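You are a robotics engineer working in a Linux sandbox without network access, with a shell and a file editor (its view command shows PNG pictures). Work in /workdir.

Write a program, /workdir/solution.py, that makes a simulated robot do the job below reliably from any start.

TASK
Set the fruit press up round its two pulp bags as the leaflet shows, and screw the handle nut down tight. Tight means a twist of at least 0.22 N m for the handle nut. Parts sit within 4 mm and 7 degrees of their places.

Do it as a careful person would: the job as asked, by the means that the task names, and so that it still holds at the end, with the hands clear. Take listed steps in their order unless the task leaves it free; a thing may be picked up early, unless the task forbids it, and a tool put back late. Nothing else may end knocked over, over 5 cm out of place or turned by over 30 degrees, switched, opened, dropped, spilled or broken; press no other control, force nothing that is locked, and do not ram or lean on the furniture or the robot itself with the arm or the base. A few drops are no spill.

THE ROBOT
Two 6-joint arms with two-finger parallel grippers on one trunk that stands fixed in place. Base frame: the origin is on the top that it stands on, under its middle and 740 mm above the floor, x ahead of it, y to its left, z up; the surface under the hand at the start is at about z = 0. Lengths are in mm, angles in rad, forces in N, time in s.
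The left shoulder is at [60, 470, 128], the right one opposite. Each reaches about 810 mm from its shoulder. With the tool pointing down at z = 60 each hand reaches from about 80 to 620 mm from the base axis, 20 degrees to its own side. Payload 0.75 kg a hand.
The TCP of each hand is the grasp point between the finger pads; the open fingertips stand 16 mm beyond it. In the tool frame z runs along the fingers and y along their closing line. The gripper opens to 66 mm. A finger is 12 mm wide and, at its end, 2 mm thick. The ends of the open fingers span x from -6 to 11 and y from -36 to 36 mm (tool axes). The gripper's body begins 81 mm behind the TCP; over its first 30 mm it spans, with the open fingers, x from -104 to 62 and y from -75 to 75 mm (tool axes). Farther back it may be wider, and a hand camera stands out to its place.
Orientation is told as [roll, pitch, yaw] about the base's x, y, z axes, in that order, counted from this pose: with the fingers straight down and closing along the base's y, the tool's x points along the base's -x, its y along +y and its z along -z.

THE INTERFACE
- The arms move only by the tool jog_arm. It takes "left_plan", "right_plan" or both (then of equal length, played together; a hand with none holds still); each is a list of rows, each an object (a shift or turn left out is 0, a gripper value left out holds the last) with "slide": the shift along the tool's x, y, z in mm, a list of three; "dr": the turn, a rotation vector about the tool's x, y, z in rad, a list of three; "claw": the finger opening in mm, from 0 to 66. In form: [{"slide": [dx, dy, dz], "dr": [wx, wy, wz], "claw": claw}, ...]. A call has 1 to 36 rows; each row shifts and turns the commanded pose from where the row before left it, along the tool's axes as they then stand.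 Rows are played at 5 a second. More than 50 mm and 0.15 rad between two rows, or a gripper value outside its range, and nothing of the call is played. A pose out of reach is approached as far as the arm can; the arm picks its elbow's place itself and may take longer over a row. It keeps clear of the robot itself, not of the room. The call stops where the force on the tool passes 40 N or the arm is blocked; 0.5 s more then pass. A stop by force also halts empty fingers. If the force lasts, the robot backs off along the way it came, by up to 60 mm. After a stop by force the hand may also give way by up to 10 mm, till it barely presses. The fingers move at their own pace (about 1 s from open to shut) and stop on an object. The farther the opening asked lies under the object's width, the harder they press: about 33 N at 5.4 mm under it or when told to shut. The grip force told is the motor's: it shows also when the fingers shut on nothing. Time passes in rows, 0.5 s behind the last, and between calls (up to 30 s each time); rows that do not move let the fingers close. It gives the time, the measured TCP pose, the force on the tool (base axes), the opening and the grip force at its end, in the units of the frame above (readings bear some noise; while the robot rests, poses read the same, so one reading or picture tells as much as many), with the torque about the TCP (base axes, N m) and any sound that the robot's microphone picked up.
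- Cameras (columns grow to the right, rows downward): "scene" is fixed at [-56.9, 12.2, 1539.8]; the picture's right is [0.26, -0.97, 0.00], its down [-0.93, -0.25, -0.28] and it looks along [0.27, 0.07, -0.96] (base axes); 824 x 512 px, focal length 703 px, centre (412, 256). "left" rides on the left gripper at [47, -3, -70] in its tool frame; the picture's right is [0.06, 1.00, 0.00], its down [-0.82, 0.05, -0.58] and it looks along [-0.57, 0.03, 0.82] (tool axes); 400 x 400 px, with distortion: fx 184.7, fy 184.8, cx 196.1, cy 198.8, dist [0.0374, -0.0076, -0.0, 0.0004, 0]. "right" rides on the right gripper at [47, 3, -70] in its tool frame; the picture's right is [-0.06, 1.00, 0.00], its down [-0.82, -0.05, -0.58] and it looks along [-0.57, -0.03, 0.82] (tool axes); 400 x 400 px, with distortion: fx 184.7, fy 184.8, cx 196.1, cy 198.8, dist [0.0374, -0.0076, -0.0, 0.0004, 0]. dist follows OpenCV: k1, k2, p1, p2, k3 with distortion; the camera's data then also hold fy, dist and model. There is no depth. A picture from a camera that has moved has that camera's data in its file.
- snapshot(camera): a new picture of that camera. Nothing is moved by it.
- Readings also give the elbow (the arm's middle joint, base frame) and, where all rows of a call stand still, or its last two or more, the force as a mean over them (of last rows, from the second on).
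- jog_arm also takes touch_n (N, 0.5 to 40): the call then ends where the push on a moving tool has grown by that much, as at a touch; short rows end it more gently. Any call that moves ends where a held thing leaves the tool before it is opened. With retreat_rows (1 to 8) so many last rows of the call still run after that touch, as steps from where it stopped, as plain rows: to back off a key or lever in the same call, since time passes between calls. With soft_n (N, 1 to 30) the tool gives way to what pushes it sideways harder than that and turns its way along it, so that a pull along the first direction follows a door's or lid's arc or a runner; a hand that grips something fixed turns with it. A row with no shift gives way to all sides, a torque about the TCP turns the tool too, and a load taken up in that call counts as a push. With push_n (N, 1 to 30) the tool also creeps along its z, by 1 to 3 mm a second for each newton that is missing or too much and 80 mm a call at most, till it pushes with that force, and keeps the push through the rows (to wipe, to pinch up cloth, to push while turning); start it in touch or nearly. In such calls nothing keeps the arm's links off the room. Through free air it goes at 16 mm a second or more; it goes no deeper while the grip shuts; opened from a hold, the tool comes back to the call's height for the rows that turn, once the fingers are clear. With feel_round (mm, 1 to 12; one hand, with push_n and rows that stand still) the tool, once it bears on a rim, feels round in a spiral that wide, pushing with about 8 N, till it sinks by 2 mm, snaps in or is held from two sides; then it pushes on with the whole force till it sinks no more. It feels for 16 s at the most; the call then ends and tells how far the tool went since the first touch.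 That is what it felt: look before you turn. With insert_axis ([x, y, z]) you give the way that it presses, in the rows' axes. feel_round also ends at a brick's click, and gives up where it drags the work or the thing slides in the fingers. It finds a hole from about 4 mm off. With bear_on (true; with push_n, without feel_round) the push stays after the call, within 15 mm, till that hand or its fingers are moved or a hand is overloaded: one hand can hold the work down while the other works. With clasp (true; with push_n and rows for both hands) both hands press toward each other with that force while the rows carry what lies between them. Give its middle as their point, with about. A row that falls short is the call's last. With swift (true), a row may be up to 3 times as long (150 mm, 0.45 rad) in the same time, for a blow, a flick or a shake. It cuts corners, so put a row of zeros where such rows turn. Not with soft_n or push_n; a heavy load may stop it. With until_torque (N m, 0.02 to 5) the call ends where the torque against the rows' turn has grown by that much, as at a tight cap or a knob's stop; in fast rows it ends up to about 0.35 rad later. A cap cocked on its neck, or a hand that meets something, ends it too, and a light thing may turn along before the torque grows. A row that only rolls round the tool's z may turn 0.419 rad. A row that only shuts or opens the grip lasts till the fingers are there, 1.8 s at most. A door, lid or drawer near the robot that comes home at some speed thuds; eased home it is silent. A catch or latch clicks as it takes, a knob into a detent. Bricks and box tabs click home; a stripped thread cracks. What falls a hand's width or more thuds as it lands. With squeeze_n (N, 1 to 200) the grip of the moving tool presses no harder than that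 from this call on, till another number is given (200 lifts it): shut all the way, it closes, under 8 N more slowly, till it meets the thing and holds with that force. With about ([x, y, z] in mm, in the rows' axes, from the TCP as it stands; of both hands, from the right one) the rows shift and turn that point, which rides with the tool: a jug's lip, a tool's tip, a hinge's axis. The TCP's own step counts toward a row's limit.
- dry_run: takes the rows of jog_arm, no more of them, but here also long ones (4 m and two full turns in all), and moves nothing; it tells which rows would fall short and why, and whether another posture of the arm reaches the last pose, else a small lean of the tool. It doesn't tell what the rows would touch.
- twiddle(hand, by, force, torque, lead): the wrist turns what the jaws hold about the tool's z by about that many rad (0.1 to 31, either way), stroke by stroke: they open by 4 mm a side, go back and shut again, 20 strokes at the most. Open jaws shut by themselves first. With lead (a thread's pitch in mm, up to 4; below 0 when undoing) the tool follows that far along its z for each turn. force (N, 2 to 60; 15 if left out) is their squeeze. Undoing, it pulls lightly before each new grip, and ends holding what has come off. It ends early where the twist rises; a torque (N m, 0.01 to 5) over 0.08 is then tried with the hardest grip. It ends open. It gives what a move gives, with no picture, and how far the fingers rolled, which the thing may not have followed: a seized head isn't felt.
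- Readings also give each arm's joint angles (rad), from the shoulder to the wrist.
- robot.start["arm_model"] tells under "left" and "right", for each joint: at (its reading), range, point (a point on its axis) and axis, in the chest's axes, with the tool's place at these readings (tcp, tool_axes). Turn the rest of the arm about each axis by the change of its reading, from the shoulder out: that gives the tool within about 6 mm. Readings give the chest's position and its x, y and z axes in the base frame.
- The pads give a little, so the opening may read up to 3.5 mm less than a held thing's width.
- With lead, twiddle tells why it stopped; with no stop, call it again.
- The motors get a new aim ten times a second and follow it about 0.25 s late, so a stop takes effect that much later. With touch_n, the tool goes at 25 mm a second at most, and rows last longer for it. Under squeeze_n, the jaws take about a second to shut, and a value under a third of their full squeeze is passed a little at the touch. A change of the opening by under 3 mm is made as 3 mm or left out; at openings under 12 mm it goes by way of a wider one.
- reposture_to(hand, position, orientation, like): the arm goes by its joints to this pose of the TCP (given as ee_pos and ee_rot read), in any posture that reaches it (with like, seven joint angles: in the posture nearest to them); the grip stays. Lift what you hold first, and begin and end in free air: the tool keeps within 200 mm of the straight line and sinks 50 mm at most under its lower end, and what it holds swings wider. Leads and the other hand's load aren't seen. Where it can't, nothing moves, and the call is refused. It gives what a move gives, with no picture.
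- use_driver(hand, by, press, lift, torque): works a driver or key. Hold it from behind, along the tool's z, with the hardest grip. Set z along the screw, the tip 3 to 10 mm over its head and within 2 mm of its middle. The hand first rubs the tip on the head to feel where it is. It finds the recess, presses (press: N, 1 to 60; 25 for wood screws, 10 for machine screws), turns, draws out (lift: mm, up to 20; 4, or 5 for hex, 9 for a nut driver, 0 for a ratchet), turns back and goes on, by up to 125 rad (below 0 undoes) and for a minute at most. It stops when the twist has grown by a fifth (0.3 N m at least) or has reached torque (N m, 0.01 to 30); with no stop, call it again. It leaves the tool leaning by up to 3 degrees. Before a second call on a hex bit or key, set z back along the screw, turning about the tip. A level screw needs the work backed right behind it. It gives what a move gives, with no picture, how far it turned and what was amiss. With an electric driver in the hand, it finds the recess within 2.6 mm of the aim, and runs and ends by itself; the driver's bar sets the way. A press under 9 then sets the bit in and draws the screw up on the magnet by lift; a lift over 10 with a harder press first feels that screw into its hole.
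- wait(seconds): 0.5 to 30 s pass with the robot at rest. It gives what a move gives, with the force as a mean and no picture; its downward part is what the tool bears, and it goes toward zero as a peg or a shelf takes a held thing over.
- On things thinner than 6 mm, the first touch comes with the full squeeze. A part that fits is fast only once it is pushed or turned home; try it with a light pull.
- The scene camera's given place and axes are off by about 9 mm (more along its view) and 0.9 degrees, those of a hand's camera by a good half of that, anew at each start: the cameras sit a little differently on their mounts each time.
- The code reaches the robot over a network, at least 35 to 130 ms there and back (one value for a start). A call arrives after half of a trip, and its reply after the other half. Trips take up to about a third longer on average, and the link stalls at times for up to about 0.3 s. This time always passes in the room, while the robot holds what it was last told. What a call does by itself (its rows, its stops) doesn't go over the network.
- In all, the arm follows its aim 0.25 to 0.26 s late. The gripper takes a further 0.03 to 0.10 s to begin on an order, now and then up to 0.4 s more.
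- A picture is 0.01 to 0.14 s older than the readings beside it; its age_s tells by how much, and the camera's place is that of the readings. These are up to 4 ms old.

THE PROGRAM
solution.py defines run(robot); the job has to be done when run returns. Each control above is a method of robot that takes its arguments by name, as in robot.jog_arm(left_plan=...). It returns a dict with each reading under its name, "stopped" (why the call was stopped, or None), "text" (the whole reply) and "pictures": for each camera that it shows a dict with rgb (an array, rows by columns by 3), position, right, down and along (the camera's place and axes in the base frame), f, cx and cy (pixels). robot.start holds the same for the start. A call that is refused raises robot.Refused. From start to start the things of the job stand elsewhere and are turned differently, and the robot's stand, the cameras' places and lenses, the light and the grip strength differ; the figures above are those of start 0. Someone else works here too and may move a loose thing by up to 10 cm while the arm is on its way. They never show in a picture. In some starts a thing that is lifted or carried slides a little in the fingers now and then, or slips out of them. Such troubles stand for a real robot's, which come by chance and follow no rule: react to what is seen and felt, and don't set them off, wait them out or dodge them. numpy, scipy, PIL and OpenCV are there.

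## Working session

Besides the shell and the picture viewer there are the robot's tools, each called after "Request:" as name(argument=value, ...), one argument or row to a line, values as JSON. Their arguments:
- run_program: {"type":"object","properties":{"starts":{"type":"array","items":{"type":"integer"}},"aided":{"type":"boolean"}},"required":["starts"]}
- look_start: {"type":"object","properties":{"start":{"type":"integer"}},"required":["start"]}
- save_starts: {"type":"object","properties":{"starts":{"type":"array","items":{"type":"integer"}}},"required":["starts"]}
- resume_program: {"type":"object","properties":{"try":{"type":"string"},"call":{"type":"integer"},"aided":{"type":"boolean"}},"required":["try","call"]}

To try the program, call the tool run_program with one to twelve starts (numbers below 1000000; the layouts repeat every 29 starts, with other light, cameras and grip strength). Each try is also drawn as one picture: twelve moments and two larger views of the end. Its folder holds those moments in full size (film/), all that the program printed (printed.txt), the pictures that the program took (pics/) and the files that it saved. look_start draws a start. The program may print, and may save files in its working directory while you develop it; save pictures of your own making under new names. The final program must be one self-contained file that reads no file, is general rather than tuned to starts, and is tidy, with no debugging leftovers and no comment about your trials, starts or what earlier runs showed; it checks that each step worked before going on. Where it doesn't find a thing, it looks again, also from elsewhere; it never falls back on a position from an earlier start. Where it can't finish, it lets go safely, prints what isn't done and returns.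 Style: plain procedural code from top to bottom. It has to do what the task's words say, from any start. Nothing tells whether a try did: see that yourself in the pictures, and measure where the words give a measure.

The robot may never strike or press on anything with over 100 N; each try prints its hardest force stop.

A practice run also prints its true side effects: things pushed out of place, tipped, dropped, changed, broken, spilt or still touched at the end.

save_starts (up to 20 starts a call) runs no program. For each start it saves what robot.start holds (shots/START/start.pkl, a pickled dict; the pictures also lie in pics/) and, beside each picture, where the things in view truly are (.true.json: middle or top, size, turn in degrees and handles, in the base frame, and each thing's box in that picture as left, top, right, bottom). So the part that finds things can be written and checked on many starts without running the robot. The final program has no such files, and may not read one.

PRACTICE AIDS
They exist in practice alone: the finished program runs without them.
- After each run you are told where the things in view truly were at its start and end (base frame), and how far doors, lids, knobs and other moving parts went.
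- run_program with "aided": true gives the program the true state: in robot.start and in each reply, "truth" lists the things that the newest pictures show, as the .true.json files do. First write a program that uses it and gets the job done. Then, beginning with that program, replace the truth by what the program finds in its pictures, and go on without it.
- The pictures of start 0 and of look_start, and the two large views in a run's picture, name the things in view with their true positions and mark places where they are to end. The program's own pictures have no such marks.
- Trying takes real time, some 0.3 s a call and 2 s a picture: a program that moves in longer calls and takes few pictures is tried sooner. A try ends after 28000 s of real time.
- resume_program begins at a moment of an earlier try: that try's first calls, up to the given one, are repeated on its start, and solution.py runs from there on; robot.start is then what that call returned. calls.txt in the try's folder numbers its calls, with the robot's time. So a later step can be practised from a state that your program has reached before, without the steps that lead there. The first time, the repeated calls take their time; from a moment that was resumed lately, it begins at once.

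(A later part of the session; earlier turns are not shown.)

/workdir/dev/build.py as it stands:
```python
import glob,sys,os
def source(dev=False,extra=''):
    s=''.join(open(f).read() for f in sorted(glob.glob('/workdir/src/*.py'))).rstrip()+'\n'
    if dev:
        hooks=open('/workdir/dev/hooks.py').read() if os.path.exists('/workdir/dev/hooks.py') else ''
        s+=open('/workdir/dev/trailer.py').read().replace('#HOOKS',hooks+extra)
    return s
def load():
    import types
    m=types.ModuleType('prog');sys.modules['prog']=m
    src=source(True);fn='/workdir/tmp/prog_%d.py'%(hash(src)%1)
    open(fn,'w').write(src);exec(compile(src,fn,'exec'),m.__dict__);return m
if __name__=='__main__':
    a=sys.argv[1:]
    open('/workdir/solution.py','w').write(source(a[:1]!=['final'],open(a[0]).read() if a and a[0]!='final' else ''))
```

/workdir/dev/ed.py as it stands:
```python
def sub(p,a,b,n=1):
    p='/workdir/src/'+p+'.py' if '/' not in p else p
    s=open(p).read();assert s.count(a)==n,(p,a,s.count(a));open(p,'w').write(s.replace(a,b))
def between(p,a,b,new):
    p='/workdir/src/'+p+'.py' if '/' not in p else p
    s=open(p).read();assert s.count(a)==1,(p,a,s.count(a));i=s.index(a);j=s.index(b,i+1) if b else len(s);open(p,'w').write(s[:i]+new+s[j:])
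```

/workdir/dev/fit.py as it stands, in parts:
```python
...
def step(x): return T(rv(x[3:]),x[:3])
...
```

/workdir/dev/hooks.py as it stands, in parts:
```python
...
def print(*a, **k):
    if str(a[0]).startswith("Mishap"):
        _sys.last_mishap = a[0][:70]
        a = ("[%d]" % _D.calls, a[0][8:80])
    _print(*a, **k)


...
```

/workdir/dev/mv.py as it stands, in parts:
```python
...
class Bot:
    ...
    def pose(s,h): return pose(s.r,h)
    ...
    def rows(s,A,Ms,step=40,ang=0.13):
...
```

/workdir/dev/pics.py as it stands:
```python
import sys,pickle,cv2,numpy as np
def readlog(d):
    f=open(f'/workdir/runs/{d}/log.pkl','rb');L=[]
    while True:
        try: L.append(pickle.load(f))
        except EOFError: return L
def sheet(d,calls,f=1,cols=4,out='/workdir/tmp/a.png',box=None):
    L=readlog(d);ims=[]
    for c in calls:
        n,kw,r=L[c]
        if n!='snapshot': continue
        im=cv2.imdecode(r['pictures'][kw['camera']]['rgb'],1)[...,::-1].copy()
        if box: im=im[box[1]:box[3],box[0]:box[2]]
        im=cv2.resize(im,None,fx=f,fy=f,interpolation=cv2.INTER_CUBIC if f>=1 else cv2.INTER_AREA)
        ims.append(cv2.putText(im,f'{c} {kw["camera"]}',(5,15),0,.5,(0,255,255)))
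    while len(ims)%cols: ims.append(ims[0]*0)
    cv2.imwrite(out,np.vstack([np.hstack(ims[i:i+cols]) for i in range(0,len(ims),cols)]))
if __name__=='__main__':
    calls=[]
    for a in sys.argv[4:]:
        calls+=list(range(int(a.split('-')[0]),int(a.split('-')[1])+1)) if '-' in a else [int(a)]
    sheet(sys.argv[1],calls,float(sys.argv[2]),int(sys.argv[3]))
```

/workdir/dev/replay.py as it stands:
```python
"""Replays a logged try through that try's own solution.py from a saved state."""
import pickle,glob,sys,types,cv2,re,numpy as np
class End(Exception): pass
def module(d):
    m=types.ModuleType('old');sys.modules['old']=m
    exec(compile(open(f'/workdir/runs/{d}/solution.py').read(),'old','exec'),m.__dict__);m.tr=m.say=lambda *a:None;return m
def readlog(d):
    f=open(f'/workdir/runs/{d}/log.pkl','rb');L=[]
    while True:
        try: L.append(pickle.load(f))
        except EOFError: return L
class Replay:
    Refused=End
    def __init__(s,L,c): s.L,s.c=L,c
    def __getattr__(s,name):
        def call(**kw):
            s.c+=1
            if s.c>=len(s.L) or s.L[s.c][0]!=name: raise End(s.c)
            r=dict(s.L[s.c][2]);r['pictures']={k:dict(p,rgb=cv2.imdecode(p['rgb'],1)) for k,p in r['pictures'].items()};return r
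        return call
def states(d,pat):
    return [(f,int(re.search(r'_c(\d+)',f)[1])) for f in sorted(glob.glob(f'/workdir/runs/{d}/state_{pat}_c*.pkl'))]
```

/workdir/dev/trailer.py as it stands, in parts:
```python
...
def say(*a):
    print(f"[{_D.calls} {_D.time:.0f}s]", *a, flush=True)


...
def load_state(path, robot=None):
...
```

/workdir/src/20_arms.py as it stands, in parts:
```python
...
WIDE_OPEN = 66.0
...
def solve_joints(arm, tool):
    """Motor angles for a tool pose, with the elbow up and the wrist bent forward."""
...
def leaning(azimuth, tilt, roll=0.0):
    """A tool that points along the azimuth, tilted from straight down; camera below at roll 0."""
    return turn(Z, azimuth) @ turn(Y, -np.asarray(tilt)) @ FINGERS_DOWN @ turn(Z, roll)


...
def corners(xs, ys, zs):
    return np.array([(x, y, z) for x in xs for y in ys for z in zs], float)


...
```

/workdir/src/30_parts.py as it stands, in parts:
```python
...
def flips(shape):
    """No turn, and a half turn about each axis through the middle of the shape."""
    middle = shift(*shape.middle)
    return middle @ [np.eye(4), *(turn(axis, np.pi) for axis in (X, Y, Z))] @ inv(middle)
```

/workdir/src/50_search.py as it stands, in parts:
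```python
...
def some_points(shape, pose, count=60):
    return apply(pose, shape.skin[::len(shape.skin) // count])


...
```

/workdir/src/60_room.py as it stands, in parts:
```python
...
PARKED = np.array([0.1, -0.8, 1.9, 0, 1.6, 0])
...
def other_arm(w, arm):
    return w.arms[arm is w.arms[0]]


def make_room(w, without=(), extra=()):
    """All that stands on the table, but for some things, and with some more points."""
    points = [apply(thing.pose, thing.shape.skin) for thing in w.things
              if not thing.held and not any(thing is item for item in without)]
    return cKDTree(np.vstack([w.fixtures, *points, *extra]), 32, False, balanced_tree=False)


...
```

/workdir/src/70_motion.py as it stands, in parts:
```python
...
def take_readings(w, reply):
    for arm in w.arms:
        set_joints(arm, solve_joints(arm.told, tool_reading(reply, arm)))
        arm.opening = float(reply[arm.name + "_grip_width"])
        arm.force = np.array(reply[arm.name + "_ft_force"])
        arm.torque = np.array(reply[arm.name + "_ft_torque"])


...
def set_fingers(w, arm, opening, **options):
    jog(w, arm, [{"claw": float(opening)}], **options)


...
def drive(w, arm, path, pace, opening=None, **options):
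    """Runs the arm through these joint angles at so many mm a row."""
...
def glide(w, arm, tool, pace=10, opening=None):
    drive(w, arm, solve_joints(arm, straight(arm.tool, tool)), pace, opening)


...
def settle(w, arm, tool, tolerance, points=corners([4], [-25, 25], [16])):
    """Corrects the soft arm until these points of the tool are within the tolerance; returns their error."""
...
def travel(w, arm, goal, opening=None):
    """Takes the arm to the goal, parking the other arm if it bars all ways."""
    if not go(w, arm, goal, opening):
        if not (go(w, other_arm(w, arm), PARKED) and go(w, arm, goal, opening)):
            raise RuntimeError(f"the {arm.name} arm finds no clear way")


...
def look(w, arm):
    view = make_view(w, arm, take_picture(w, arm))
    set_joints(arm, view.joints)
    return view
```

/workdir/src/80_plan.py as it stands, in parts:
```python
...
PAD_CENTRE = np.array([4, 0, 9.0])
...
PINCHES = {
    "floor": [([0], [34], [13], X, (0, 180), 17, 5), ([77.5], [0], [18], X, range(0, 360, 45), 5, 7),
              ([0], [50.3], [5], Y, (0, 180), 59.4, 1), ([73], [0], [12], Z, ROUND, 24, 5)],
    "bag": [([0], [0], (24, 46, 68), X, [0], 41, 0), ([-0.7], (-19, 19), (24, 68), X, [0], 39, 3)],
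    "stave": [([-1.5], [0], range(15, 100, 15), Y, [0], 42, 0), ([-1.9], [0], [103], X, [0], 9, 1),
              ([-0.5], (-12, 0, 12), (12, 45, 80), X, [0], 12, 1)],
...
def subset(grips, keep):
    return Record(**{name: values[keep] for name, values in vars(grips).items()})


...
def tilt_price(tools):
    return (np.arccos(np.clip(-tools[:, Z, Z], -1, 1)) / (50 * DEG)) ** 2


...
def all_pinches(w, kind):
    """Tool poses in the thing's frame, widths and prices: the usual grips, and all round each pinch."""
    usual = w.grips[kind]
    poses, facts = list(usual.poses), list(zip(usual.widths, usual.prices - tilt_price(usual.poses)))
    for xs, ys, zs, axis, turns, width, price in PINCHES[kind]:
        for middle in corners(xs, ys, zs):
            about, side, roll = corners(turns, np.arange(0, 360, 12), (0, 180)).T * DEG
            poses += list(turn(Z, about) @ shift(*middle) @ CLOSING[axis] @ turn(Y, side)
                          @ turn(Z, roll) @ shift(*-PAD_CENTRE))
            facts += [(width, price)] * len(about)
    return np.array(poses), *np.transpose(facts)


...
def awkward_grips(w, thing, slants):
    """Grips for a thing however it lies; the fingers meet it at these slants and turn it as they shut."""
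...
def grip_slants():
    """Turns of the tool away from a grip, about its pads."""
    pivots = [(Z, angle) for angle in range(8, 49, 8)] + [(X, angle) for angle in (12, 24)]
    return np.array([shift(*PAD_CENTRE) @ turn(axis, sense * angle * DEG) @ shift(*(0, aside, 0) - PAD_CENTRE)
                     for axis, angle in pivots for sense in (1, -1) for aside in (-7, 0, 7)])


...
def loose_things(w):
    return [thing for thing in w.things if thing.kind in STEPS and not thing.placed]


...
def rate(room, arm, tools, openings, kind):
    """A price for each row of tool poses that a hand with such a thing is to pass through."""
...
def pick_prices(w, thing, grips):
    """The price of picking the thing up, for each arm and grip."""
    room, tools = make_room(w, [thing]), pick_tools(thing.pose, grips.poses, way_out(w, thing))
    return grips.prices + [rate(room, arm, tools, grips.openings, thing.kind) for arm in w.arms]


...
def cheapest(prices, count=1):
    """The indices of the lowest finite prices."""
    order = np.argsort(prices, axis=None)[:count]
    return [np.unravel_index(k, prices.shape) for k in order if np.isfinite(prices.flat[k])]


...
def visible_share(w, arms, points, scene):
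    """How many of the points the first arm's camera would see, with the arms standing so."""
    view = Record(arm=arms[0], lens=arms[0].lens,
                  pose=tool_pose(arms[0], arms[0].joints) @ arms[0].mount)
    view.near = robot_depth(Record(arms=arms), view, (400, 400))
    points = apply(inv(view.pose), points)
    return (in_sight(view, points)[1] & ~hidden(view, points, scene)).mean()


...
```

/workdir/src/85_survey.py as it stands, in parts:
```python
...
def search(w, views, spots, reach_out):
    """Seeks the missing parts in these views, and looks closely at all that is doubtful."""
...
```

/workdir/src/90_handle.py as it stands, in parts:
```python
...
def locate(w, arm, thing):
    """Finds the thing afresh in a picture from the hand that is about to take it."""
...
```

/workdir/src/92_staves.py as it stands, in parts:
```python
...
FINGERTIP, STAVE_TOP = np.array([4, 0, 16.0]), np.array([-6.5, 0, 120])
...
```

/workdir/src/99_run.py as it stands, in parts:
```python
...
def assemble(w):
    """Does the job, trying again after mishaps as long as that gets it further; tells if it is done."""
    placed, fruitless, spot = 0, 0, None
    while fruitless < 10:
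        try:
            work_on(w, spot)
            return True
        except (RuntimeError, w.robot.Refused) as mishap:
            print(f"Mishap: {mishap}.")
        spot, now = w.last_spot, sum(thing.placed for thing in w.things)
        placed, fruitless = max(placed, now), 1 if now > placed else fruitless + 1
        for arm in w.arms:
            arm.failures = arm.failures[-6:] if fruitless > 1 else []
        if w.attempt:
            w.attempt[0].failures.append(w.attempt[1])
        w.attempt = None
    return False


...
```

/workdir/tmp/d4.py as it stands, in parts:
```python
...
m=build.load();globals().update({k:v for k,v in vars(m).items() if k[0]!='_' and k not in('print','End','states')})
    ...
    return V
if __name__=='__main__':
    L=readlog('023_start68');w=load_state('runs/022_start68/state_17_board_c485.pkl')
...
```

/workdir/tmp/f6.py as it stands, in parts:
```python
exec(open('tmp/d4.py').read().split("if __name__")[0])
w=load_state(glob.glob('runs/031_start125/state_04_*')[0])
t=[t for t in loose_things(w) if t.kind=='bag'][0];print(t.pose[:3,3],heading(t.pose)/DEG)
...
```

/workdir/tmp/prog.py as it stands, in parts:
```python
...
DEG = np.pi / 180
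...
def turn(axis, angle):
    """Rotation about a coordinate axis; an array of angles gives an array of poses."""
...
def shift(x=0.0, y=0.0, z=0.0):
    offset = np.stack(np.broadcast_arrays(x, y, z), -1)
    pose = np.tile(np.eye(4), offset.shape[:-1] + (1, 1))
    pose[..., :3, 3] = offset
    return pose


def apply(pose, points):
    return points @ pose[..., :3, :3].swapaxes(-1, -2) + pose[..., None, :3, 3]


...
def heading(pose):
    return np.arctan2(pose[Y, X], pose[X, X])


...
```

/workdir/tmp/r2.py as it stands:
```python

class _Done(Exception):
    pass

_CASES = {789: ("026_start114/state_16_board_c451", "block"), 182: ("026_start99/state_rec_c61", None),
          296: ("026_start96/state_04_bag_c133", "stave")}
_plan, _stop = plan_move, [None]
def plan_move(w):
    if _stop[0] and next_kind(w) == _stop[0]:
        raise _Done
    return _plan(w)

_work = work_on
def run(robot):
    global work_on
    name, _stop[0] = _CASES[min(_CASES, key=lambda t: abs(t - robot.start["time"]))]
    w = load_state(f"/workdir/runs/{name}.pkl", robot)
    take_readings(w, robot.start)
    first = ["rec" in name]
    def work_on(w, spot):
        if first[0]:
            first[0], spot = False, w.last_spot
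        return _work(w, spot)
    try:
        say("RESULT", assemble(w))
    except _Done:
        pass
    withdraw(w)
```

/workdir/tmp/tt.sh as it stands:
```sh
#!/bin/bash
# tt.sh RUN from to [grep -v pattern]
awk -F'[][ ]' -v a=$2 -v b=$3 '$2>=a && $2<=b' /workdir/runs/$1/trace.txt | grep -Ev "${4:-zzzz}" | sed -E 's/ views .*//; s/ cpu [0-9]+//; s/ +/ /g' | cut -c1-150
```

```bash
cd /workdir && python - <<'E'
import sys;sys.path.insert(0,'dev')
from ed import *
sub('src/80_plan.py','''    view = Record(arm=arms[0], lens=arms[0].lens,
''','''    view = Record(arm=arms[0], lens=arms[0].lens, joints=arms[0].joints,
''')
E
python dev/build.py && SEED=1 timeout 400 python tmp/v8.py 9 2>&1 | tail -3 | cut -c1-200; cat src/90_handle.py
```

```text
9 True cpu 44 sim 1286 calls 490 pics 171 noroute 0 travels 119 [10, 11, 12, 12, 14, 14, 14, 14, 14, 15] strokes 15


# ---------------------------------------------------------------- picking and placing

SQUEEZE = {"bag": 15}
IN_HAND_DOUBT = spread(2.5, 1, 2.5, 1.5, 3, 1.5)
FIXED_DOUBT = spread(0.15, 0.15, 0.15, 0.05, 0.05, 0.1)
SEATED_DOUBT = spread(0.4, 0.4, 0.3, 0.3, 0.3, 0.4)


def make_way(w, move):
    """Parks the free arm if it stands where the working one has to go."""
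    other = other_arm(w, move.arm)
    swept = cKDTree(arm_skin(move.arm, holder_postures(move), move.opening))
    if clearance(swept, other, other.joints, other.opening) < 19:
        travel(w, other, PARKED)


def locate(w, arm, thing):
    """Finds the thing afresh in a picture from the hand that is about to take it."""
    view, others = look(w, arm), [item for item in w.things if item is not thing]
    middle = shift(*middle_of(thing))
    nudges = [shift(x, y) @ turn(Z, yaw * DEG) for x, y, yaw in corners((-7, 0, 7), (-7, 0, 7), (-10, 10))]
    trials = []
    for poses in (look_alikes(thing.kind, thing.pose), middle @ nudges @ inv(middle) @ thing.pose):
        for pose in poses:
            trial = make_thing(w, thing.kind, pose, resting_doubt(pose, 4, 5, 2 if thing.held else 0.7))
            for spans in ((8, 5), (3, 2)):
                adjust([view], [trial], others + [trial], spans, free_views=False)
            trial.merit = trial.support * filling([view], trial, others)[0] - 0.1 * bool(trials)
            trials.append(trial)
        if max(trial.merit for trial in trials) > 0.55:
            break
    best = max(trials, key=lambda trial: trial.merit)
    points = some_points(thing.shape, np.eye(4))
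    if best.merit < 0.15 or misfit(best.pose, thing.pose, points) > 12:
        thing.sure = False
        raise RuntimeError(f"a {thing.kind} is no longer as it was")
    thing.pose, thing.merit = best.pose, best.merit


def let_go(w, arm, opening):
    if arm.load:
        arm.load.held, arm.load = False, None
    set_fingers(w, arm, opening)
    glide(w, arm, arm.tool @ shift(z=-55), 9)


def take_hold(w, move):
    """Looks at the thing from close by, goes in and shuts the fingers on it."""
    arm, thing = move.arm, move.thing
    locate(w, arm, thing)
    tool, thing.sure = thing.pose @ move.grip, False
    glide(w, arm, tool @ shift(z=-min(32, 12 + move.width)), 14)
    glide(w, arm, tool, 7)
    arrived = settle(w, arm, tool, 1.2) < 6
    if arrived:
        set_fingers(w, arm, 0, squeeze_n=SQUEEZE.get(thing.kind, 200))
    if not arrived or not move.width - 7 < arm.opening < max(move.width + 3, move.opening - 8):
        let_go(w, arm, move.opening)
        raise RuntimeError(f"the grip on a {thing.kind} missed")


def note_load(move, stance):
    """Notes that the thing now rides with the hand, and how it may be laid down."""
    arm, thing = move.arm, move.thing
    arm.load, arm.grip, arm.held_width, arm.stance = thing, inv(move.hold), arm.opening, stance
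    thing.held = thing.sure = True


def pick(w, move):
    arm = move.arm
    take_hold(w, move)
    note_load(move, shift(*-arm.tool[:3, 3]) @ arm.tool @ inv(move.hold))
    lifted = move.lift @ arm.tool
    glide(w, arm, lifted, 8)
    settle(w, arm, lifted, 4)
    arm.held_width = arm.opening


def press_parts(w):
    """The base and all that is in the press, as fixed marks for the cameras."""
    marks = [thing for thing in w.things if thing.kind == "base" or thing.placed]
    for thing in marks:
        thing.doubt = FIXED_DOUBT if thing.kind == "base" else SEATED_DOUBT
    return marks + [make_thing(w, "spindle", marks[0].pose, FIXED_DOUBT)]


def fit_to_press(w, views, things, span, carrier=None):
    """Fits the things in views that are themselves fitted to the press."""
    marks = press_parts(w)
    poses = [mark.pose for mark in marks]
    for spans in ((span, 0.6 * span), (2.5, 2)):
        adjust(views, things + marks, w.things, spans, carrier)
        for mark, pose in zip(marks, poses):
            mark.pose = pose
    if len(views) > 1 and max(view.support for view in views) < 0.25 and follow_press(w, views):
        raise RuntimeError("the press has been pushed aside")


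def seek_load(w, arm, views):
    """Finds a load that has sagged or turned in the fingers."""
    thing, pads = arm.load, arm.tool @ shift(*PAD_CENTRE)
    trials = []
    for x, z, degrees in [*corners([0], [0], (0, -8, 8, -17, 17, -27, 27)),
                          *corners((-6, 6), (-6, 6), (0, -12, 12)), (0, 15, 0)]:
        pose = pads @ shift(x, 0, z) @ turn(Y, degrees * DEG) @ inv(pads) @ arm.tool @ arm.grip
        trial = make_thing(w, thing.kind, pose, thing.doubt)
        scene = [trial if item is thing else item for item in w.things]
        adjust(views, [trial], scene, (9, 5, 2.5), free_views=False)
        trial.merit = trial.support * filling(views, trial, scene)[0] - norm((x, z, degrees)) / 300
        trials.append(trial)
    thing.pose = max(trials, key=lambda trial: trial.merit).pose


def measure_load(w, arm, watcher, span, doubtful=False):
    """Measures how the load sits in the fingers, against the press."""
    thing = arm.load
    thing.doubt = twists(inv(arm.grip) @ shift(*PAD_CENTRE)) @ IN_HAND_DOUBT
    if not doubtful:
        views = [look(w, camera) for camera in (arm, watcher) if camera]
        fit_to_press(w, views, [thing], span, views[0])
    if doubtful or thing.support < 0.3:
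        views = [look(w, camera) for camera in (arm, watcher) if camera]
        seek_load(w, arm, views)
        fit_to_press(w, views, [thing], 5, views[0])
    arm.grip = inv(arm.tool) @ thing.pose


def check_load(w, move, watcher, span):
    """Measures the load, and raises if it has turned so far that the hand no longer fits its way."""
    arm = move.arm
    measure_load(w, arm, watcher, span)
    way = put_tools(move.stations, inv(arm.grip)[None])
    if (norm(pose_step(arm.grip @ move.hold)[3:]) > 12 * DEG
            and np.isinf(rate(make_room(w), arm, way, np.array([move.opening]), None)[0])):
        raise RuntimeError(f"a {move.thing.kind} has turned in the fingers")


def foot_points(arm):
    shape = arm.load.shape
    return apply(arm.grip, corners(*np.c_[shape.low, shape.high][:2] * 0.8, [0]))


def bring_over(w, move, station, watcher):
    """Holds the load at the station, as the cameras see it."""
    arm = move.arm
    for attempt in range(3):
        settle(w, arm, station @ inv(arm.grip), 1.5, foot_points(arm))
        check_load(w, move, watcher, 5)
        if misfit(arm.tool, station @ inv(arm.grip), foot_points(arm)) < 3:
            break
    settle(w, arm, station @ inv(arm.grip), 0.9, foot_points(arm))


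def height_over(thing, seat):
    return thing.pose[Z, 3] - seat[Z, 3]


def jiggle(w, arm):
    """Shakes the load a little sideways and about its upright, to let it drop into its place."""
    pose, phase = arm.load.pose, np.linspace(0, 1, 34)[1:]
    swell = np.sin(np.pi * phase) ** 0.7
    poses = (shift(*(5 * swell * [np.cos(8 * np.pi * phase), np.sin(8 * np.pi * phase)])) @ pose
             @ turn(Z, 2.5 * DEG * swell * np.sin(5 * np.pi * phase)))
    drive(w, arm, solve_joints(arm, poses @ inv(arm.grip)), 5)


def lower(w, arm, seat, jiggles=2):
    """Lowers the load to its seat in short steps, until it meets something; tells whether it got there."""
    owed = 0.0
    while height_over(arm.load, seat) > 0.3:
        height = height_over(arm.load, seat)
        if owed > 3.5 and height < 3:
            break
        if owed > 6:
            if not jiggles:
                return False
            jiggles, step = jiggles - 1, 0
            jiggle(w, arm)
        else:
            step = min(height + 1.2, 9, 9 - owed)
            aside = np.clip(0.5 * (seat - arm.load.pose)[:2, 3], -1, 1)
            glide(w, arm, shift(*aside, -step) @ arm.tool, 3)
        owed = max(0, owed + step - height + height_over(arm.load, seat))
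    return True


def enter(w, arm, stations):
    """Lowers the load to the last station; one that goes in aslant is levelled on the way."""
    for aslant, level in zip(stations[:-1:2], stations[1::2]):
        if not lower(w, arm, aslant):
            return False
        glide(w, arm, level @ inv(arm.grip), 4)
    return lower(w, arm, stations[-1])


def put(w, move, watcher):
    arm, (far, near, *rest) = move.arm, move.stations
    travel(w, arm, solve_joints(arm, far @ inv(arm.grip)))
    check_load(w, move, watcher, 10)
    settle(w, arm, far @ inv(arm.grip), 2 if move.goal == "press" else 6, foot_points(arm))
    for attempt in range(4):
        glide(w, arm, near @ inv(arm.grip), 6)
        bring_over(w, move, near, watcher)
        if move.goal == "table":
            lower(w, arm, move.seat, 0)
        if move.goal == "table" or enter(w, arm, rest):
            return let_go(w, arm, move.opening)
    raise RuntimeError(f"a {move.thing.kind} does not go down into its place")


def check_seat(w, move):
    """Looks whether the thing sits in its place, and marks it as placed if so."""
    thing, views, fits = move.thing, [look(w, arm) for arm in w.arms], []
    for drop in (12, 0) if thing.kind == "nut" else (0,):
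        thing.pose, thing.doubt = shift(z=-drop) @ move.seat, spread(1.2, 1.2, 1, 1.2, 1.2, 1.5)
        fit_to_press(w, views, [thing], 5)
        fits.append((thing.support, thing.pose))
    support, thing.pose = max(fits, key=lambda fit: fit[0])
    thing.placed = thing.sure = (support > 0.25 and filling(views, thing, w.things)[0] > 0.6
                                 and sits_in(thing, move.seat))
    if not thing.placed:
        raise RuntimeError(f"a {thing.kind} does not sit right")


def hand_over(w, move):
    """Brings the load to where the hands meet, and lets the other hand take it."""
    giver, onward = move.arm, move.onward
    travel(w, giver, solve_joints(giver, move.seat @ inv(giver.grip)))
    facing = reach(onward.arm, move.thing.pose @ onward.grip @ shift(z=-STANDOFF))
    if np.isnan(facing).any() or not go(w, onward.arm, facing, onward.opening):
        raise RuntimeError("the hands cannot meet")
    measure_load(w, giver, onward.arm, 10, True)
    take_hold(w, onward)
    let_go(w, giver, move.opening)
    note_load(onward, np.eye(4))


def post_watcher(w, move):
    """Takes the free hand to where it sees the thing arrive; returns that arm, or None."""
    vantage, watcher = plan_watch(w, move), other_arm(w, move.arm)
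    return watcher if vantage is not None and go(w, watcher, vantage, WIDE_OPEN) else None


def carry_out(w, move):
    """Makes the move. After an unusual grip it only lifts and measures the thing, to be planned anew."""
    arm, thing, w.move = move.arm, move.thing, move
    w.attempt = arm, thing.pose @ move.grip
    make_way(w, move)
    if not arm.load:
        travel(w, arm, holder_postures(move)[0], move.opening)
    if not arm.load and not move.usual:
        pick(w, move)
        return measure_load(w, arm, None, 10, True)
    watcher = None if move.goal == "hand" else post_watcher(w, move)
    if not arm.load:
        pick(w, move)
    w.attempt = arm, move.seat @ move.hold
    if move.goal == "hand":
        return hand_over(w, move)
    put(w, move, watcher)
    if move.goal == "press":
        return check_seat(w, move)
    thing.pose, thing.regrips, thing.sure = move.seat, thing.regrips + 1, standing(move.seat)
    return locate(w, arm, thing)
```

```bash
cd /workdir && python dev/build.py tmp/r2.py; for p in 116:192 116:395 120:401 122:286 124:534 127:346 125:606 125:662; do s=${p%:*}; c=${p#*:}; echo "== $p"; grep -E "RECHECK|SEEK|==== MOVE|RECOVER|UNPLACED" runs/031_start$s/trace.txt | grep -B1 -A4 "^\[$c .*RECOVER" | sed 's/  */ /g; s/ lift.*//; s/ cpu.*//' | cut -c1-120 | awk '{print} NR>2 && /MOVE/{exit}'; done
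```

```text
== 116:192
[188 420] ==== MOVE 6 bag left press usual tilt 20/20 w 39 from [130. 152. 46.] to [428. 100. 56.]
[192 437] RECOVER [416.87 -16.6 186.21] Mishap: a bag is no longer as it was.
[224 531] SEEK bag 7 views 1 spots: bag 0.35 at [129. 165. 46.] up [ 0. -0. 1.]
[224 531] ==== MOVE 7 bag left press usual tilt 20/20 w 39 from [129. 165. 46.] to [428. 100. 56.]
== 116:395
[369 749] ==== MOVE 13 stave left press usual tilt 30/30 w 9 from [482. 435. 68.] to [463. 100. 56.]
[395 780] RECOVER [461.47 126.68 218.04] Mishap: a stave does not sit right.
[410 824] RECHECK stave 0.81 at [464. 103. 111.] up [-0.01 -0.03 1. ] doubted
[428 880] SEEK stave 7 views 1 spots: stave 0.69 at [465. 100. 117.] up [ 0. -0. 1.]
[428 880] ==== MOVE 14 stave left press usual tilt 30/30 w 9 from [401. 623. 60.] to [330. 101. 56.]
== 120:401
[371 693] ==== MOVE 13 stave right press usual tilt 40/40 w 9 from [254. 173. 61.] to [445. -63. 56.]
[401 740] RECOVER [418.38 -89.6 210.74] Mishap: a stave does not sit right.
[419 797] RECHECK stave 0.73 at [444. -65. 112.] up [-0.01 0.02 1. ] doubted
[435 843] SEEK stave 7 views 1 spots: stave 0.58 at [445. -64. 116.] up [ 0.01 -0. 1. ]
[435 843] ==== MOVE 14 stave left table usual tilt 30/30 w 42 from [627. 203. 60.] to [ 155. -175. 0.]
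== 122:286
[258 452] ==== MOVE 9 stave left table usual tilt 20/20 w 42 from [598. 197. 60.] to [255. 100. 0.]
[286 496] RECOVER [273.8 106.84 152.8 ] Mishap: a stave is no longer as it was.
[303 547] RECHECK stave 0.97 at [255. 100. 60.] up [0. 0. 1.] gone
[303 547] SEEK stave 7 views 1 spots: stave 0.70 at [319. 123. 7.] up [1. 0.03 0. ]
[321 610] SEEK stave 7 views 1 spots: stave 0.54 at [319. 122. 7.] up [1. 0. 0.01]
[369 753] RECHECK stave 0.54 at [319. 122. 7.] up [1. 0. 0.01] doubted
== 124:534
[530 949] ==== MOVE 19 board left press usual tilt 30/30 w 10 from [ 130. -150. 21.] to [430. 103. 148.]
[534 966] RECOVER [418.85 34.8 271.23] Mishap: a board is no longer as it was.
[566 1056] SEEK board 7 views 1 spots: board 0.62 at [ 143. -223. 20.] up [ 0. -0. 1.]
[575 1087] ==== MOVE 20 board left press usual tilt 30/30 w 10 from [ 143. -223. 20.] to [430. 103. 148.]
== 127:346
[322 580] ==== MOVE 11 stave left table usual tilt 0/0 w 9 from [134. 251. 60.] to [130. 125. 0.]
[346 619] RECOVER [133.07 121.38 162.4 ] Mishap: a stave is no longer as it was.
[362 664] RECHECK stave 0.92 at [130. 125. 60.] up [0. 0. 1.] gone
[362 664] SEEK stave 7 views 1 spots: stave 0.78 at [81. 80. 7.] up [ 1. -0.01 0.01]
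[379 722] SEEK stave 7 views 1 spots: stave 0.58 at [82. 80. 8.] up [1. 0.02 0.02]
[379 722] ==== MOVE 12 stave left hand AWKWARD slant 0 tilt 5/47 w 42 from [82. 80. 8.] to [174. -87. 102.]
== 125:606
[603 1383] ==== MOVE 18 stave left press usual tilt 30/30 w 9 from [619. 594. 60.] to [454. 144. 56.]
[606 1396] RECOVER [424.24 0.51 261.8 ] Mishap: a stave is no longer as it was.
[639 1496] SEEK stave 7 views 1 spots: stave 0.68 at [618. 590. 60.] up [-0. 0. 1.]
[639 1496] ==== MOVE 19 stave left press usual tilt 30/30 w 9 from [438. 282. 60.] to [360. 145. 56.]
== 125:662
[639 1496] ==== MOVE 19 stave left press usual tilt 30/30 w 9 from [438. 282. 60.] to [360. 145. 56.]
[662 1536] RECOVER [342.1 127.08 213.54] Mishap: a stave does not sit right.
[678 1578] RECHECK stave 0.75 at [356. 141. 116.] up [ 0.03 -0.02 1. ] doubted
[694 1629] SEEK stave 7 views 1 spots: stave 0.47 at [361. 145. 113.] up [-0.01 0. 1. ]
[694 1629] ==== MOVE 20 stave left press usual tilt 30/30 w 9 from [546. 624. 60.] to [454. 144. 56.]
```

Request:
resume_program(
  try="026_start96",
  call=131,
)

```text
start 96: the program ran to its end; ended at 871 s after 181 calls; force stops 0; side effects: none; picture: runs/033_start96/film.png
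truly, at the start (base frame, mm): press base middle [400.0, 92.0, 124.0], turned -91.0 degrees; cage floor middle [325.0, 325.0, 12.0], turned -90.0 degrees; oak stave middle [411.0, 521.0, 60.0], turned -50.0 degrees; oak stave middle [621.0, 580.0, 60.0], turned 176.0 degrees; oak stave middle [511.0, 258.0, 68.0], turned 58.0 degrees; oak stave middle [633.0, 494.0, 60.0], turned -65.0 degrees; oak stave middle [544.0, 505.0, 68.0], turned -90.0 degrees; oak stave middle [438.0, 275.0, 60.0], turned -45.0 degrees; oak stave middle [145.0, 348.0, 60.0], turned -32.0 degrees; oak stave middle [548.0, 613.0, 60.0], turned 9.0 degrees; cage hoop middle [269.0, 554.0, 9.0], turned 64.0 degrees; pulp bag middle [639.0, 112.0, 46.0], turned -134.0 degrees; half-moon board middle [344.0, -228.0, 20.0], turned 96.0 degrees; press block middle [169.0, -65.0, 17.0], turned 12.0 degrees; pulp bag middle [521.0, -157.0, 46.0], turned -59.0 degrees; half-moon board middle [487.0, -391.0, 20.0], turned 112.0 degrees
truly, at the end (base frame, mm): press base middle [400.0, 92.0, 124.0], turned -91.0 degrees; cage floor middle [405.0, 92.0, 62.0], turned -92.0 degrees; oak stave middle [411.0, 521.0, 60.0], turned -50.0 degrees; oak stave middle [621.0, 580.0, 60.0], turned 176.0 degrees; oak stave middle [511.0, 258.0, 68.0], turned 58.0 degrees; oak stave middle [633.0, 494.0, 60.0], turned -65.0 degrees; oak stave middle [544.0, 505.0, 68.0], turned -90.0 degrees; oak stave middle [438.0, 275.0, 60.0], turned -45.0 degrees; oak stave middle [145.0, 348.0, 60.0], turned -32.0 degrees; oak stave middle [548.0, 613.0, 60.0], turned 9.0 degrees; cage hoop middle [269.0, 554.0, 9.0], turned 64.0 degrees; pulp bag middle [91.0, 200.0, 21.0], turned -103.0 degrees; half-moon board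 middle [344.0, -228.0, 20.0], turned 96.0 degrees; press block middle [169.0, -65.0, 17.0], turned 12.0 degrees; pulp bag middle [375.0, 91.0, 102.0], turned 89.0 degrees; half-moon board middle [487.0, -391.0, 20.0], turned 112.0 degrees
[12] a bag slipped out of the left hand.
[44] a bag is not to be found or not to be reached.
[61] a bag is not to be found or not to be reached.
[78] a bag is not to be found or not to be reached.
[95] a bag is not to be found or not to be reached.
[112] a bag is not to be found or not to be reached.
[129] a bag is not to be found or not to be reached.
[146] a bag is not to be found or not to be reached.
[163] a bag is not to be found or not to be reached.
[180] a bag is not to be found or not to be reached.
[180 863s] RESULT False
[181 871s] END cpu 54 MB 224
```

```bash
cd /workdir; tmp/tt.sh 033_start96 0 62 "route|settle|glide" | cut -c1-170 | grep -v travel; python dev/pics.py 033_start96 0.8 4 3 9 10 11 >/dev/null; sed -n 1,14p runs/033_start96/calls.txt | cut -c1-120
```

```text
[0 296] RECOVER None None
[0 296] ==== MOVE 1 bag left table AWKWARD slant 24 tilt 38/30 w 41 from [642. 121. 46.] to [155. 175. 0.] lift [ 0. 0. 38.]
[3 310] locate (-1.3 -0.5 0.4 | -0.2 0.3 -0.6) merit 0.95
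[6 315] fingers left 0 -> 46.8
[9 318] seek_load (-3.1 -0.1 -8.9 | 1.5 1.0 0.5)
[9 318] fit (-4.5 3.0 -2.9 | 1.0 3.0 1.2) sup 0.54 n 171
[9 318] ==== MOVE 2 bag left table held tilt 38/28 w 48 from [642. 118. 86.] to [155. 175. 0.] lift [ 0. 0. 38.]
[12 335] RECOVER [154.37 173.54 131.55] Mishap: a bag slipped out of the left hand.
[28 374] SEEK bag 7
[44 427] SEEK bag 7
[44 427] CLOSELY True False
[44 427] RECOVER None Mishap: a bag is not to be found or not to be reached.
[61 484] SEEK bag 7
[61 484] CLOSELY True False
[61 484] RECOVER None Mishap: a bag is not to be found or not to be reached.
1 2.8 s jog_arm
2 5.1 s jog_arm
3 8.1 s jog_arm
4 9.0 s jog_arm
5 15.4 s jog_arm
6 15.5 s snapshot
7 18.0 s jog_arm
8 18.1 s snapshot
9 25.9 s jog_arm
10 28.6 s jog_arm
11 28.7 s snapshot
12 36.5 s jog_arm
13 39.2 s jog_arm
14 39.3 s snapshot
```

View /workdir/tmp/a.png

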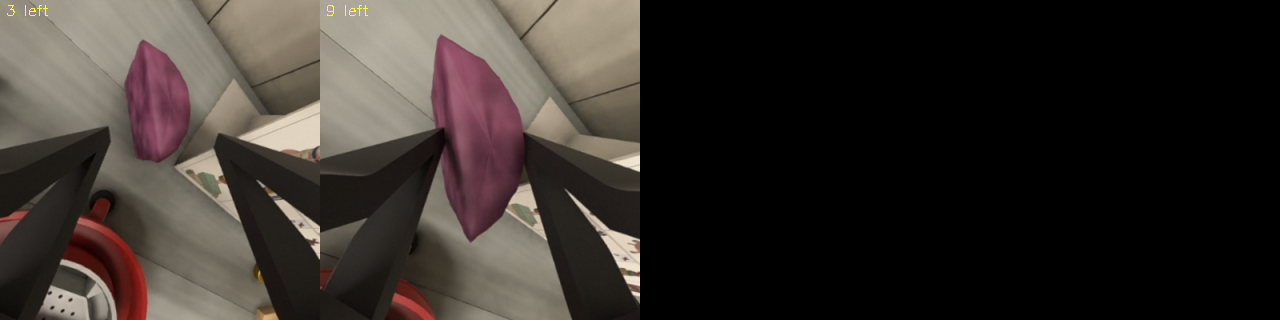

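```bash
cd /workdir && grep SEEK runs/033_start96/trace.txt | head -2 | cut -c1-130; echo; grep -h "SEEK bag" runs/0[23]*/trace.txt | awk '{for(i=1;i<=NF;i++) if($i=="bag"&&$(i+1)+0>0.4&&$(i+1)+0<1){print}}' | wc -l; for d in runs/0[23]*; do grep -h "SEEK bag.*up" $d/trace.txt 2>/dev/null | sed 's/.*spots: bag//; s/cpu.*//; s/  */ /g' | awk -v d=${d#runs/} '$1>0.4{k=$NF; sub(/.*up/,"",k); s=$0; sub(/.*up /,"",s); gsub(/[][]/,"",s); split(s,u," "); c=(u[1]>0.9?"FLAT":u[1]<-0.9?"round":(u[3]>0.9||u[3]<-0.9)?"stand":"other"); if(c!=p) printf "%s:%s ",d,c; p=c}'; done; echo; grep -c "slipped" runs/0{25,26,31}*/printed.txt | awk -F: '{n+=$2; s+=($2>0)} END{print n" slips in "s" of "NR}'; grep -h "slipped" runs/0{20,21,22,25,26,31}*/printed.txt | awk '{print $3}' | sort | uniq -c
```

```text
[28 374] SEEK bag 7 views 1 spots: bag 0.66 at [ 91. 203.  21.] up [ 1.   -0.01  0.02] cpu 9
[44 427] SEEK bag 7 views 1 spots: bag 0.51 at [ 91. 202.  21.] up [1. 0. 0.] cpu 14

36
020_start38:stand 020_start50:stand 022_start70:stand 027_start96:stand 031_start116:round 031_start123:stand 031_start125:round 031_start125:stand 033_start96:FLAT 
18 slips in 13 of 36
      5 bag
      4 block
      5 board
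      6 floor
      9 hoop
      2 nut
      5 stave
      1 washer
      2 withdrawing:
```

```bash
cd /workdir
cat > tmp/f7.py <<'E'
exec(open('tmp/d4.py').read().split("if __name__")[0])
w=load_state(glob.glob('runs/031_start125/state_04_*')[0])
t=[t for t in loose_things(w) if t.kind=='bag'][0]
for sl in (12,18,24,30):
  S=np.array([shift(*PAD_CENTRE)@turn(X,s*sl*DEG)@shift(*(0,a,0)-PAD_CENTRE) for s in (1,-1) for a in (-7,-3,0,3,7)])
  row=[]
  for z in (60,66,72,78):
    for y in (-12,-6,0):
        m.PINCHES['bag']=[([0],[y],[z],X,[0],41,0)]
        keep=w.grips['bag'];w.grips['bag']=subset(keep,np.arange(0))
        g=awkward_grips(w,t,S);w.grips['bag']=keep
        p=pick_prices(w,t,g)[0] if len(g.poses) else np.array([np.inf])
        row.append('%d/%.0f'%(len(g.poses),p.min()))
    row.append('|')
  print(sl,*row)
E
timeout 500 python tmp/f7.py; python - <<'E'
import glob,re
n=0;rows=[]
for d in sorted(glob.glob('/workdir/runs/0[23]*/trace.txt')):
    T=open(d).read().split('==== MOVE')
    for b in T[1:]:
        h=b.split('\n')[0]
        if ' stave ' in h and ' table ' in h and 'lower' in b:
            n+=1;tail=b[b.rindex('lower'):];fell='no longer' in tail
            rows.append((fell,d.split('/')[3],re.search(r'tilt \S+ w \d+',h)[0],tail.split('\n')[0][6:],re.findall(r'sup \S+',b[:b.rindex('lower')])[-1]))
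print(n,sum(r[0] for r in rows))
for r in rows:
    if r[0]:print(r)
import collections;print(collections.Counter(r[2].split(' w ')[1] for r in rows))
E
```

```text
12 165/inf 165/inf 155/inf | 177/inf 171/inf 160/inf | 185/inf 175/inf 164/inf | 193/inf 180/inf 168/inf |
18 152/inf 142/inf 149/inf | 168/inf 163/inf 175/inf | 191/inf 176/inf 185/inf | 205/inf 197/inf 205/inf |
24 122/inf 122/inf 130/inf | 140/inf 137/inf 152/inf | 162/11 169/inf 166/inf | 195/11 200/inf 208/16 |
30 93/8 95/8 94/9 | 118/8 119/8 124/8 | 152/7 154/7 145/8 | 184/7 181/7 180/7 |
126 3
(True, '026_start115', 'tilt 40/40 w 42', 'True (1.8 1.7 1.5 | 0.3 -0.2 0.5)', 'sup 0.93')
(True, '031_start122', 'tilt 20/20 w 42', 'True (-0.0 0.1 2.0 | -0.0 0.3 0.3)', 'sup 0.95')
(True, '031_start127', 'tilt 0/0 w 9', 'True (-0.8 0.0 0.1 | -0.4 0.3 0.2)', 'sup 0.91')
Counter({'42': 79, '9': 29, '10': 10, '43': 5, '13': 1, '44': 1, '14': 1})
```

```bash
cd /workdir && sed -n '172,176p' runs/033_start96/calls.txt; grep -n "^REVERSIBLE" -A8 src/30_parts.py | head -12; grep -n -A4 "^def leaning" src/*.py; grep -n -A22 "^def push_upright" src/92_staves.py | cut -d- -f2-; python - <<'E'
import sys;sys.path.insert(0,'dev')
from ed import *
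f='src/80_plan.py'
sub(f,'for angle in (12, 24)]','for angle in (12, 24, 30)]')
sub(f,'''    poses, facts = list(usual.poses), list(zip(usual.widths, usual.prices - tilt_price(usual.poses)))
''','''    too_shallow = 4 if kind == "bag" else 0
    poses = list(usual.poses)
    facts = list(zip(usual.widths, usual.prices - tilt_price(usual.poses) + too_shallow))
''')
sub('src/99_run.py','''            return True
        except (RuntimeError, w.robot.Refused) as mishap:''','''            return True
        except (RuntimeError, ValueError, w.robot.Refused) as mishap:''')
sub('src/99_run.py','''            step(w)
        except (RuntimeError, w.robot.Refused) as mishap:''','''            step(w)
        except (RuntimeError, ValueError, w.robot.Refused) as mishap:''')
E
timeout 300 python tmp/f6.py | cut -c1-100
```

```text
172 422.4 s jog_arm
173 422.5 s snapshot
174 427.4 s jog_arm
175 427.5 s snapshot
176 435.5 s jog_arm
193:REVERSIBLE = ("bag", "hoop", "block", "plate", "washer")
194-
195-
196-def flips(shape):
197-    """No turn, and a half turn about each axis through the middle of the shape."""
198-    middle = shift(*shape.middle)
199-    return middle @ [np.eye(4), *(turn(axis, np.pi) for axis in (X, Y, Z))] @ inv(middle)
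src/20_arms.py:64:def leaning(azimuth, tilt, roll=0.0):
src/20_arms.py-65-    """A tool that points along the azimuth, tilted from straight down; camera below at roll 0."""
src/20_arms.py-66-    return turn(Z, azimuth) @ turn(Y, -np.asarray(tilt)) @ FINGERS_DOWN @ turn(Z, roll)
src/20_arms.py-67-
src/20_arms.py-68-
19:def push_upright(w, stave, tipped, radius):
    """Reaches in with shut fingers, and pushes a tipped stave's top out to this radius; it then falls upright."""
    azimuth, tilt, roll = corners(range(0, 360, 20), range(0, 51, 10), range(0, 360, 90)).T * DEG
    tips = apply(tipped.pose, STAVE_TOP + [(20, 0, 45), (-10, 0, 16), (-10, 0, -11)])
    ways = shift(*tips.T) @ (leaning(azimuth, tilt, roll) @ shift(*-FINGERTIP))[:, None]
    room, shut = make_room(w, [stave], [apply(tipped.pose, tipped.shape.skin)]), np.zeros(len(ways))
    prices = [tilt_price(ways[:, 0]) + 3 * rate(room, arm, ways[:, :2], shut, None)
              + rate(room, arm, ways[:, 1:], shut, None) for arm in w.arms]
    for side, way in cheapest(np.array(prices)):
        arm, (outside, above, inside) = w.arms[side], ways[way]
        balls, outward = apply(inside, hand_centres(0)), stave.pose[:3, X] * (1, 1, 0)
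        fronts = (balls - w.tray[:3, 3]) @ outward + HAND[:, 3]
        front = fronts[balls[:, Z] < apply(stave.pose, STAVE_TOP)[0, Z]].max()
        pushed = shift(*outward * (radius - front)) @ inside
        travel(w, other_arm(w, arm), PARKED)
        set_fingers(w, arm, 0)
        travel(w, arm, solve_joints(arm, outside))
        settle(w, arm, above, 2)
        for tool, pace in ((inside, 6), (pushed, 3), (inside, 6), (above, 8), (outside, 10)):
            glide(w, arm, tool, pace)


def straighten_staves(w):
[641.17 120.95  -0.01] -42.369984160090944
[72  0]
0 8.5 pad [ 0.  0. 68.] slant [-30.  -0.  -0.] z [ 0.    0.41 -0.91] tilt 38
0 8.7 pad [ 0.  0. 68.] slant [30.  0. -0.] z [ 0.    0.41 -0.91] tilt 38
0 10.1 pad [ -1. -19.  68.] slant [-30.  -0.  -0.] z [ 0.    0.41 -0.91] tilt 38
0 10.1 pad [ -1. -19.  68.] slant [30.  0. -0.] z [ 0.    0.41 -0.91] tilt 38
0 11.4 pad [ 0.  0. 82.] slant [-30.  -0.   0.] z [ 0.    0.5  -0.87] tilt 41
0 11.5 pad [ 0.  0. 82.] slant [30.  0. -0.] z [ 0.    0.5  -0.87] tilt 41
0 11.9 pad [ -1. -19.  81.] slant [-30.  -0.  -0.] z [ 0.    0.34 -0.94] tilt 36
0 11.9 pad [-1. 19. 68.] slant [-30.  -0.  -0.] z [ 0.    0.41 -0.91] tilt 38
0 12.0 pad [ -1. -19.  81.] slant [30.  0. -0.] z [ 0.    0.34 -0.94] tilt 36
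0 12.1 pad [-1. 19. 68.] slant [30.  0. -0.] z [ 0.    0.41 -0.91] tilt 38
0 12.6 pad [-1. 19. 82.] slant [-30.  -0.   0.] z [ 0.    0.5  -0.87] tilt 41
0 12.8 pad [-1. 19. 82.] slant [30.  0. -0.] z [ 0.    0.5  -0.87] tilt 41
[[ 0.  0. 68.]] [ 0.    0.41 -0.91] [-30.  -0.  -0.]
```

```bash
cd /workdir && cat > src/93_bags.py <<'E'


# ---------------------------------------------------------------- standing up a bag that lies on its flat side

# How a fingertip tips it: by how many degrees it has turned, and how far under its ridge the tip aims.
TIPPING = np.array([(0, -45), (0, -12), (0, 0), (0, 12), (12, 12), (24, 11), (36, 9), (48, 7), (60, 5),
                    (72, 3), (82, 1)])
INSET, TIP_PACE = 6, 12


def on_its_face(thing):
    return thing.kind == "bag" and thing.pose[Z, X] > 0.95


def tipping_ways(pose, leans, path):
    """For each lean of the tool, a fingertip's way on a bag's ridge, round the lower edge of its foot."""
    edge = pose @ shift(-19.8) @ turn(Y, np.pi / 2)
    tips = edge @ turn(Y, path[:, 0] * DEG) @ shift(-INSET, 0, 40 - path[:, 1])
    tools = turn(Z, heading(edge)) @ leans
    tools = tools @ shift(np.where(tools[:, Z, X] < 0, -9, 1), 0, -16)
    return shift(*tips[:, :3, 3].T) @ tools[:, None]


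def plan_tipping(w, bag):
    """The arm, the end of the bag and the lean of the tool to tip it upright with; or None."""
    azimuth, tilt, roll = corners(range(120, 241, 15), range(30, 61, 10), (0, 180)).T * DEG
    leans, shut = leaning(azimuth, tilt, roll), np.zeros(len(tilt))
    skew = (azimuth - np.pi) ** 2 + np.where(np.tan(tilt) * np.cos(azimuth) < -0.5, 0, np.inf)
    room, ends, prices = make_room(w, [bag]), flips(bag.shape)[:2], []
    for end in ends:
        upright = bag.pose @ end @ shift(-19.8) @ turn(Y, np.pi / 2) @ shift(19.8)
        crowded = room.query(some_points(bag.shape, upright))[0].min() < 4
        ways = tipping_ways(bag.pose @ end, leans, np.minimum(TIPPING[[0, 2, 7, 10]], (90, 0)))
        prices.append([skew + 10 * crowded + rate(room, arm, ways, shut, None) for arm in w.arms])
    for end, arm, lean in cheapest(np.array(prices)):
        return w.arms[arm], ends[end], leans[[lean]]
    return None


def tip_upright(w, bag, arm, end, lean):
    """Presses on the ridge at one end of the bag and draws it down, so that the bag rears up on that end."""
    way = tipping_ways(bag.pose @ end, lean, TIPPING)[0]
    w.attempt = arm, way[2]
    travel(w, other_arm(w, arm), PARKED)
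    travel(w, arm, solve_joints(arm, way[0]), WIDE_OPEN)
    locate(w, arm, bag)
    way, bag.sure = tipping_ways(bag.pose @ end, lean, TIPPING)[0], False
    set_fingers(w, arm, 0)
    settle(w, arm, way[1], 1)
    drive(w, arm, solve_joints(arm, way[2:]), np.where(TIPPING[2:, 0] > 24, TIP_PACE, 4))
    glide(w, arm, shift(z=10) @ arm.tool @ shift(z=-55), 9)
    look_closely(w, bag)
E
cat > tmp/r3.py <<'E'

def run(robot):
    global look_closely, INSET, TIP_PACE, TIPPING
    w = load_state("/workdir/runs/033_start96/state_rec_c44.pkl", robot)
    take_readings(w, robot.start)
    look_closely = lambda *a: None
    bag = [t for t in loose_things(w) if t.kind == "bag"][0]
    exec(open("/workdir/tmp/p3.py").read(), globals())
    plan = plan_tipping(w, bag)
    say(plan[0].name, plan[2][0][:3, 2])
    tip_upright(w, bag, *plan)
    look(w, plan[0])
E
echo "" > tmp/p3.py; cat > tmp/f8.py <<'E'
exec(open('tmp/d4.py').read().split("if __name__")[0])
w=load_state('runs/033_start96/state_rec_c44.pkl')
bag=[t for t in loose_things(w) if t.kind=='bag'][0];print(bag.pose.round(2))
arm,end,lean=plan_tipping(w,bag);way=tipping_ways(bag.pose@end,lean,TIPPING)[0];print(arm.name,way[0][:3,2],apply(way,FINGERTIP)[:,0].round())
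print(apply(bag.pose@end@shift(-19.8)@turn(Y,np.pi/2)@shift(19.8),bag.shape.middle))
rng=np.random.default_rng(0);ok=n=0;bad=[]
while n<60:
    x,y=rng.uniform((80,-550),(680,550));p=shift(x,y)@turn(Z,rng.uniform(0,7))@shift(46,0,19.8)@turn(Y,-np.pi/2);bag.pose=p
    if make_room(w,[bag]).query(apply(p,bag.shape.skin))[0].min()<5: continue
    n+=1
    if plan_tipping(w,bag): ok+=1
    else: bad.append((round(x),round(y)))
print(ok,n,bad)
E
timeout 500 python tmp/f8.py; python dev/build.py tmp/r3.py
```

```text
[[ -0.    -0.22   0.98  46.65]
 [  0.01  -0.98  -0.22 212.41]
 [  1.     0.     0.    20.  ]
 [  0.     0.     0.     1.  ]]
left [ 0.63 -0.14 -0.77] [[ 56. 211.  88.]
 [ 56. 210.  55.]
 [ 56. 210.  43.]
 [ 56. 210.  31.]
 [ 50. 212.  32.]
 [ 44. 213.  32.]
 [ 37. 215.  32.]
 [ 30. 216.  30.]
 [ 24. 218.  26.]
 [ 18. 219.  20.]
 [ 14. 220.  15.]]
[[ 26.82 217.03  45.87]]
49 60 [(462, -253), (641, 347), (403, -63), (676, 309), (640, 202), (124, -279), (234, -470), (392, -81), (628, 355), (670, 371), (613, 145)]
```

```bash
cd /workdir; grep -c tip_upright solution.py
```

```text
2
```

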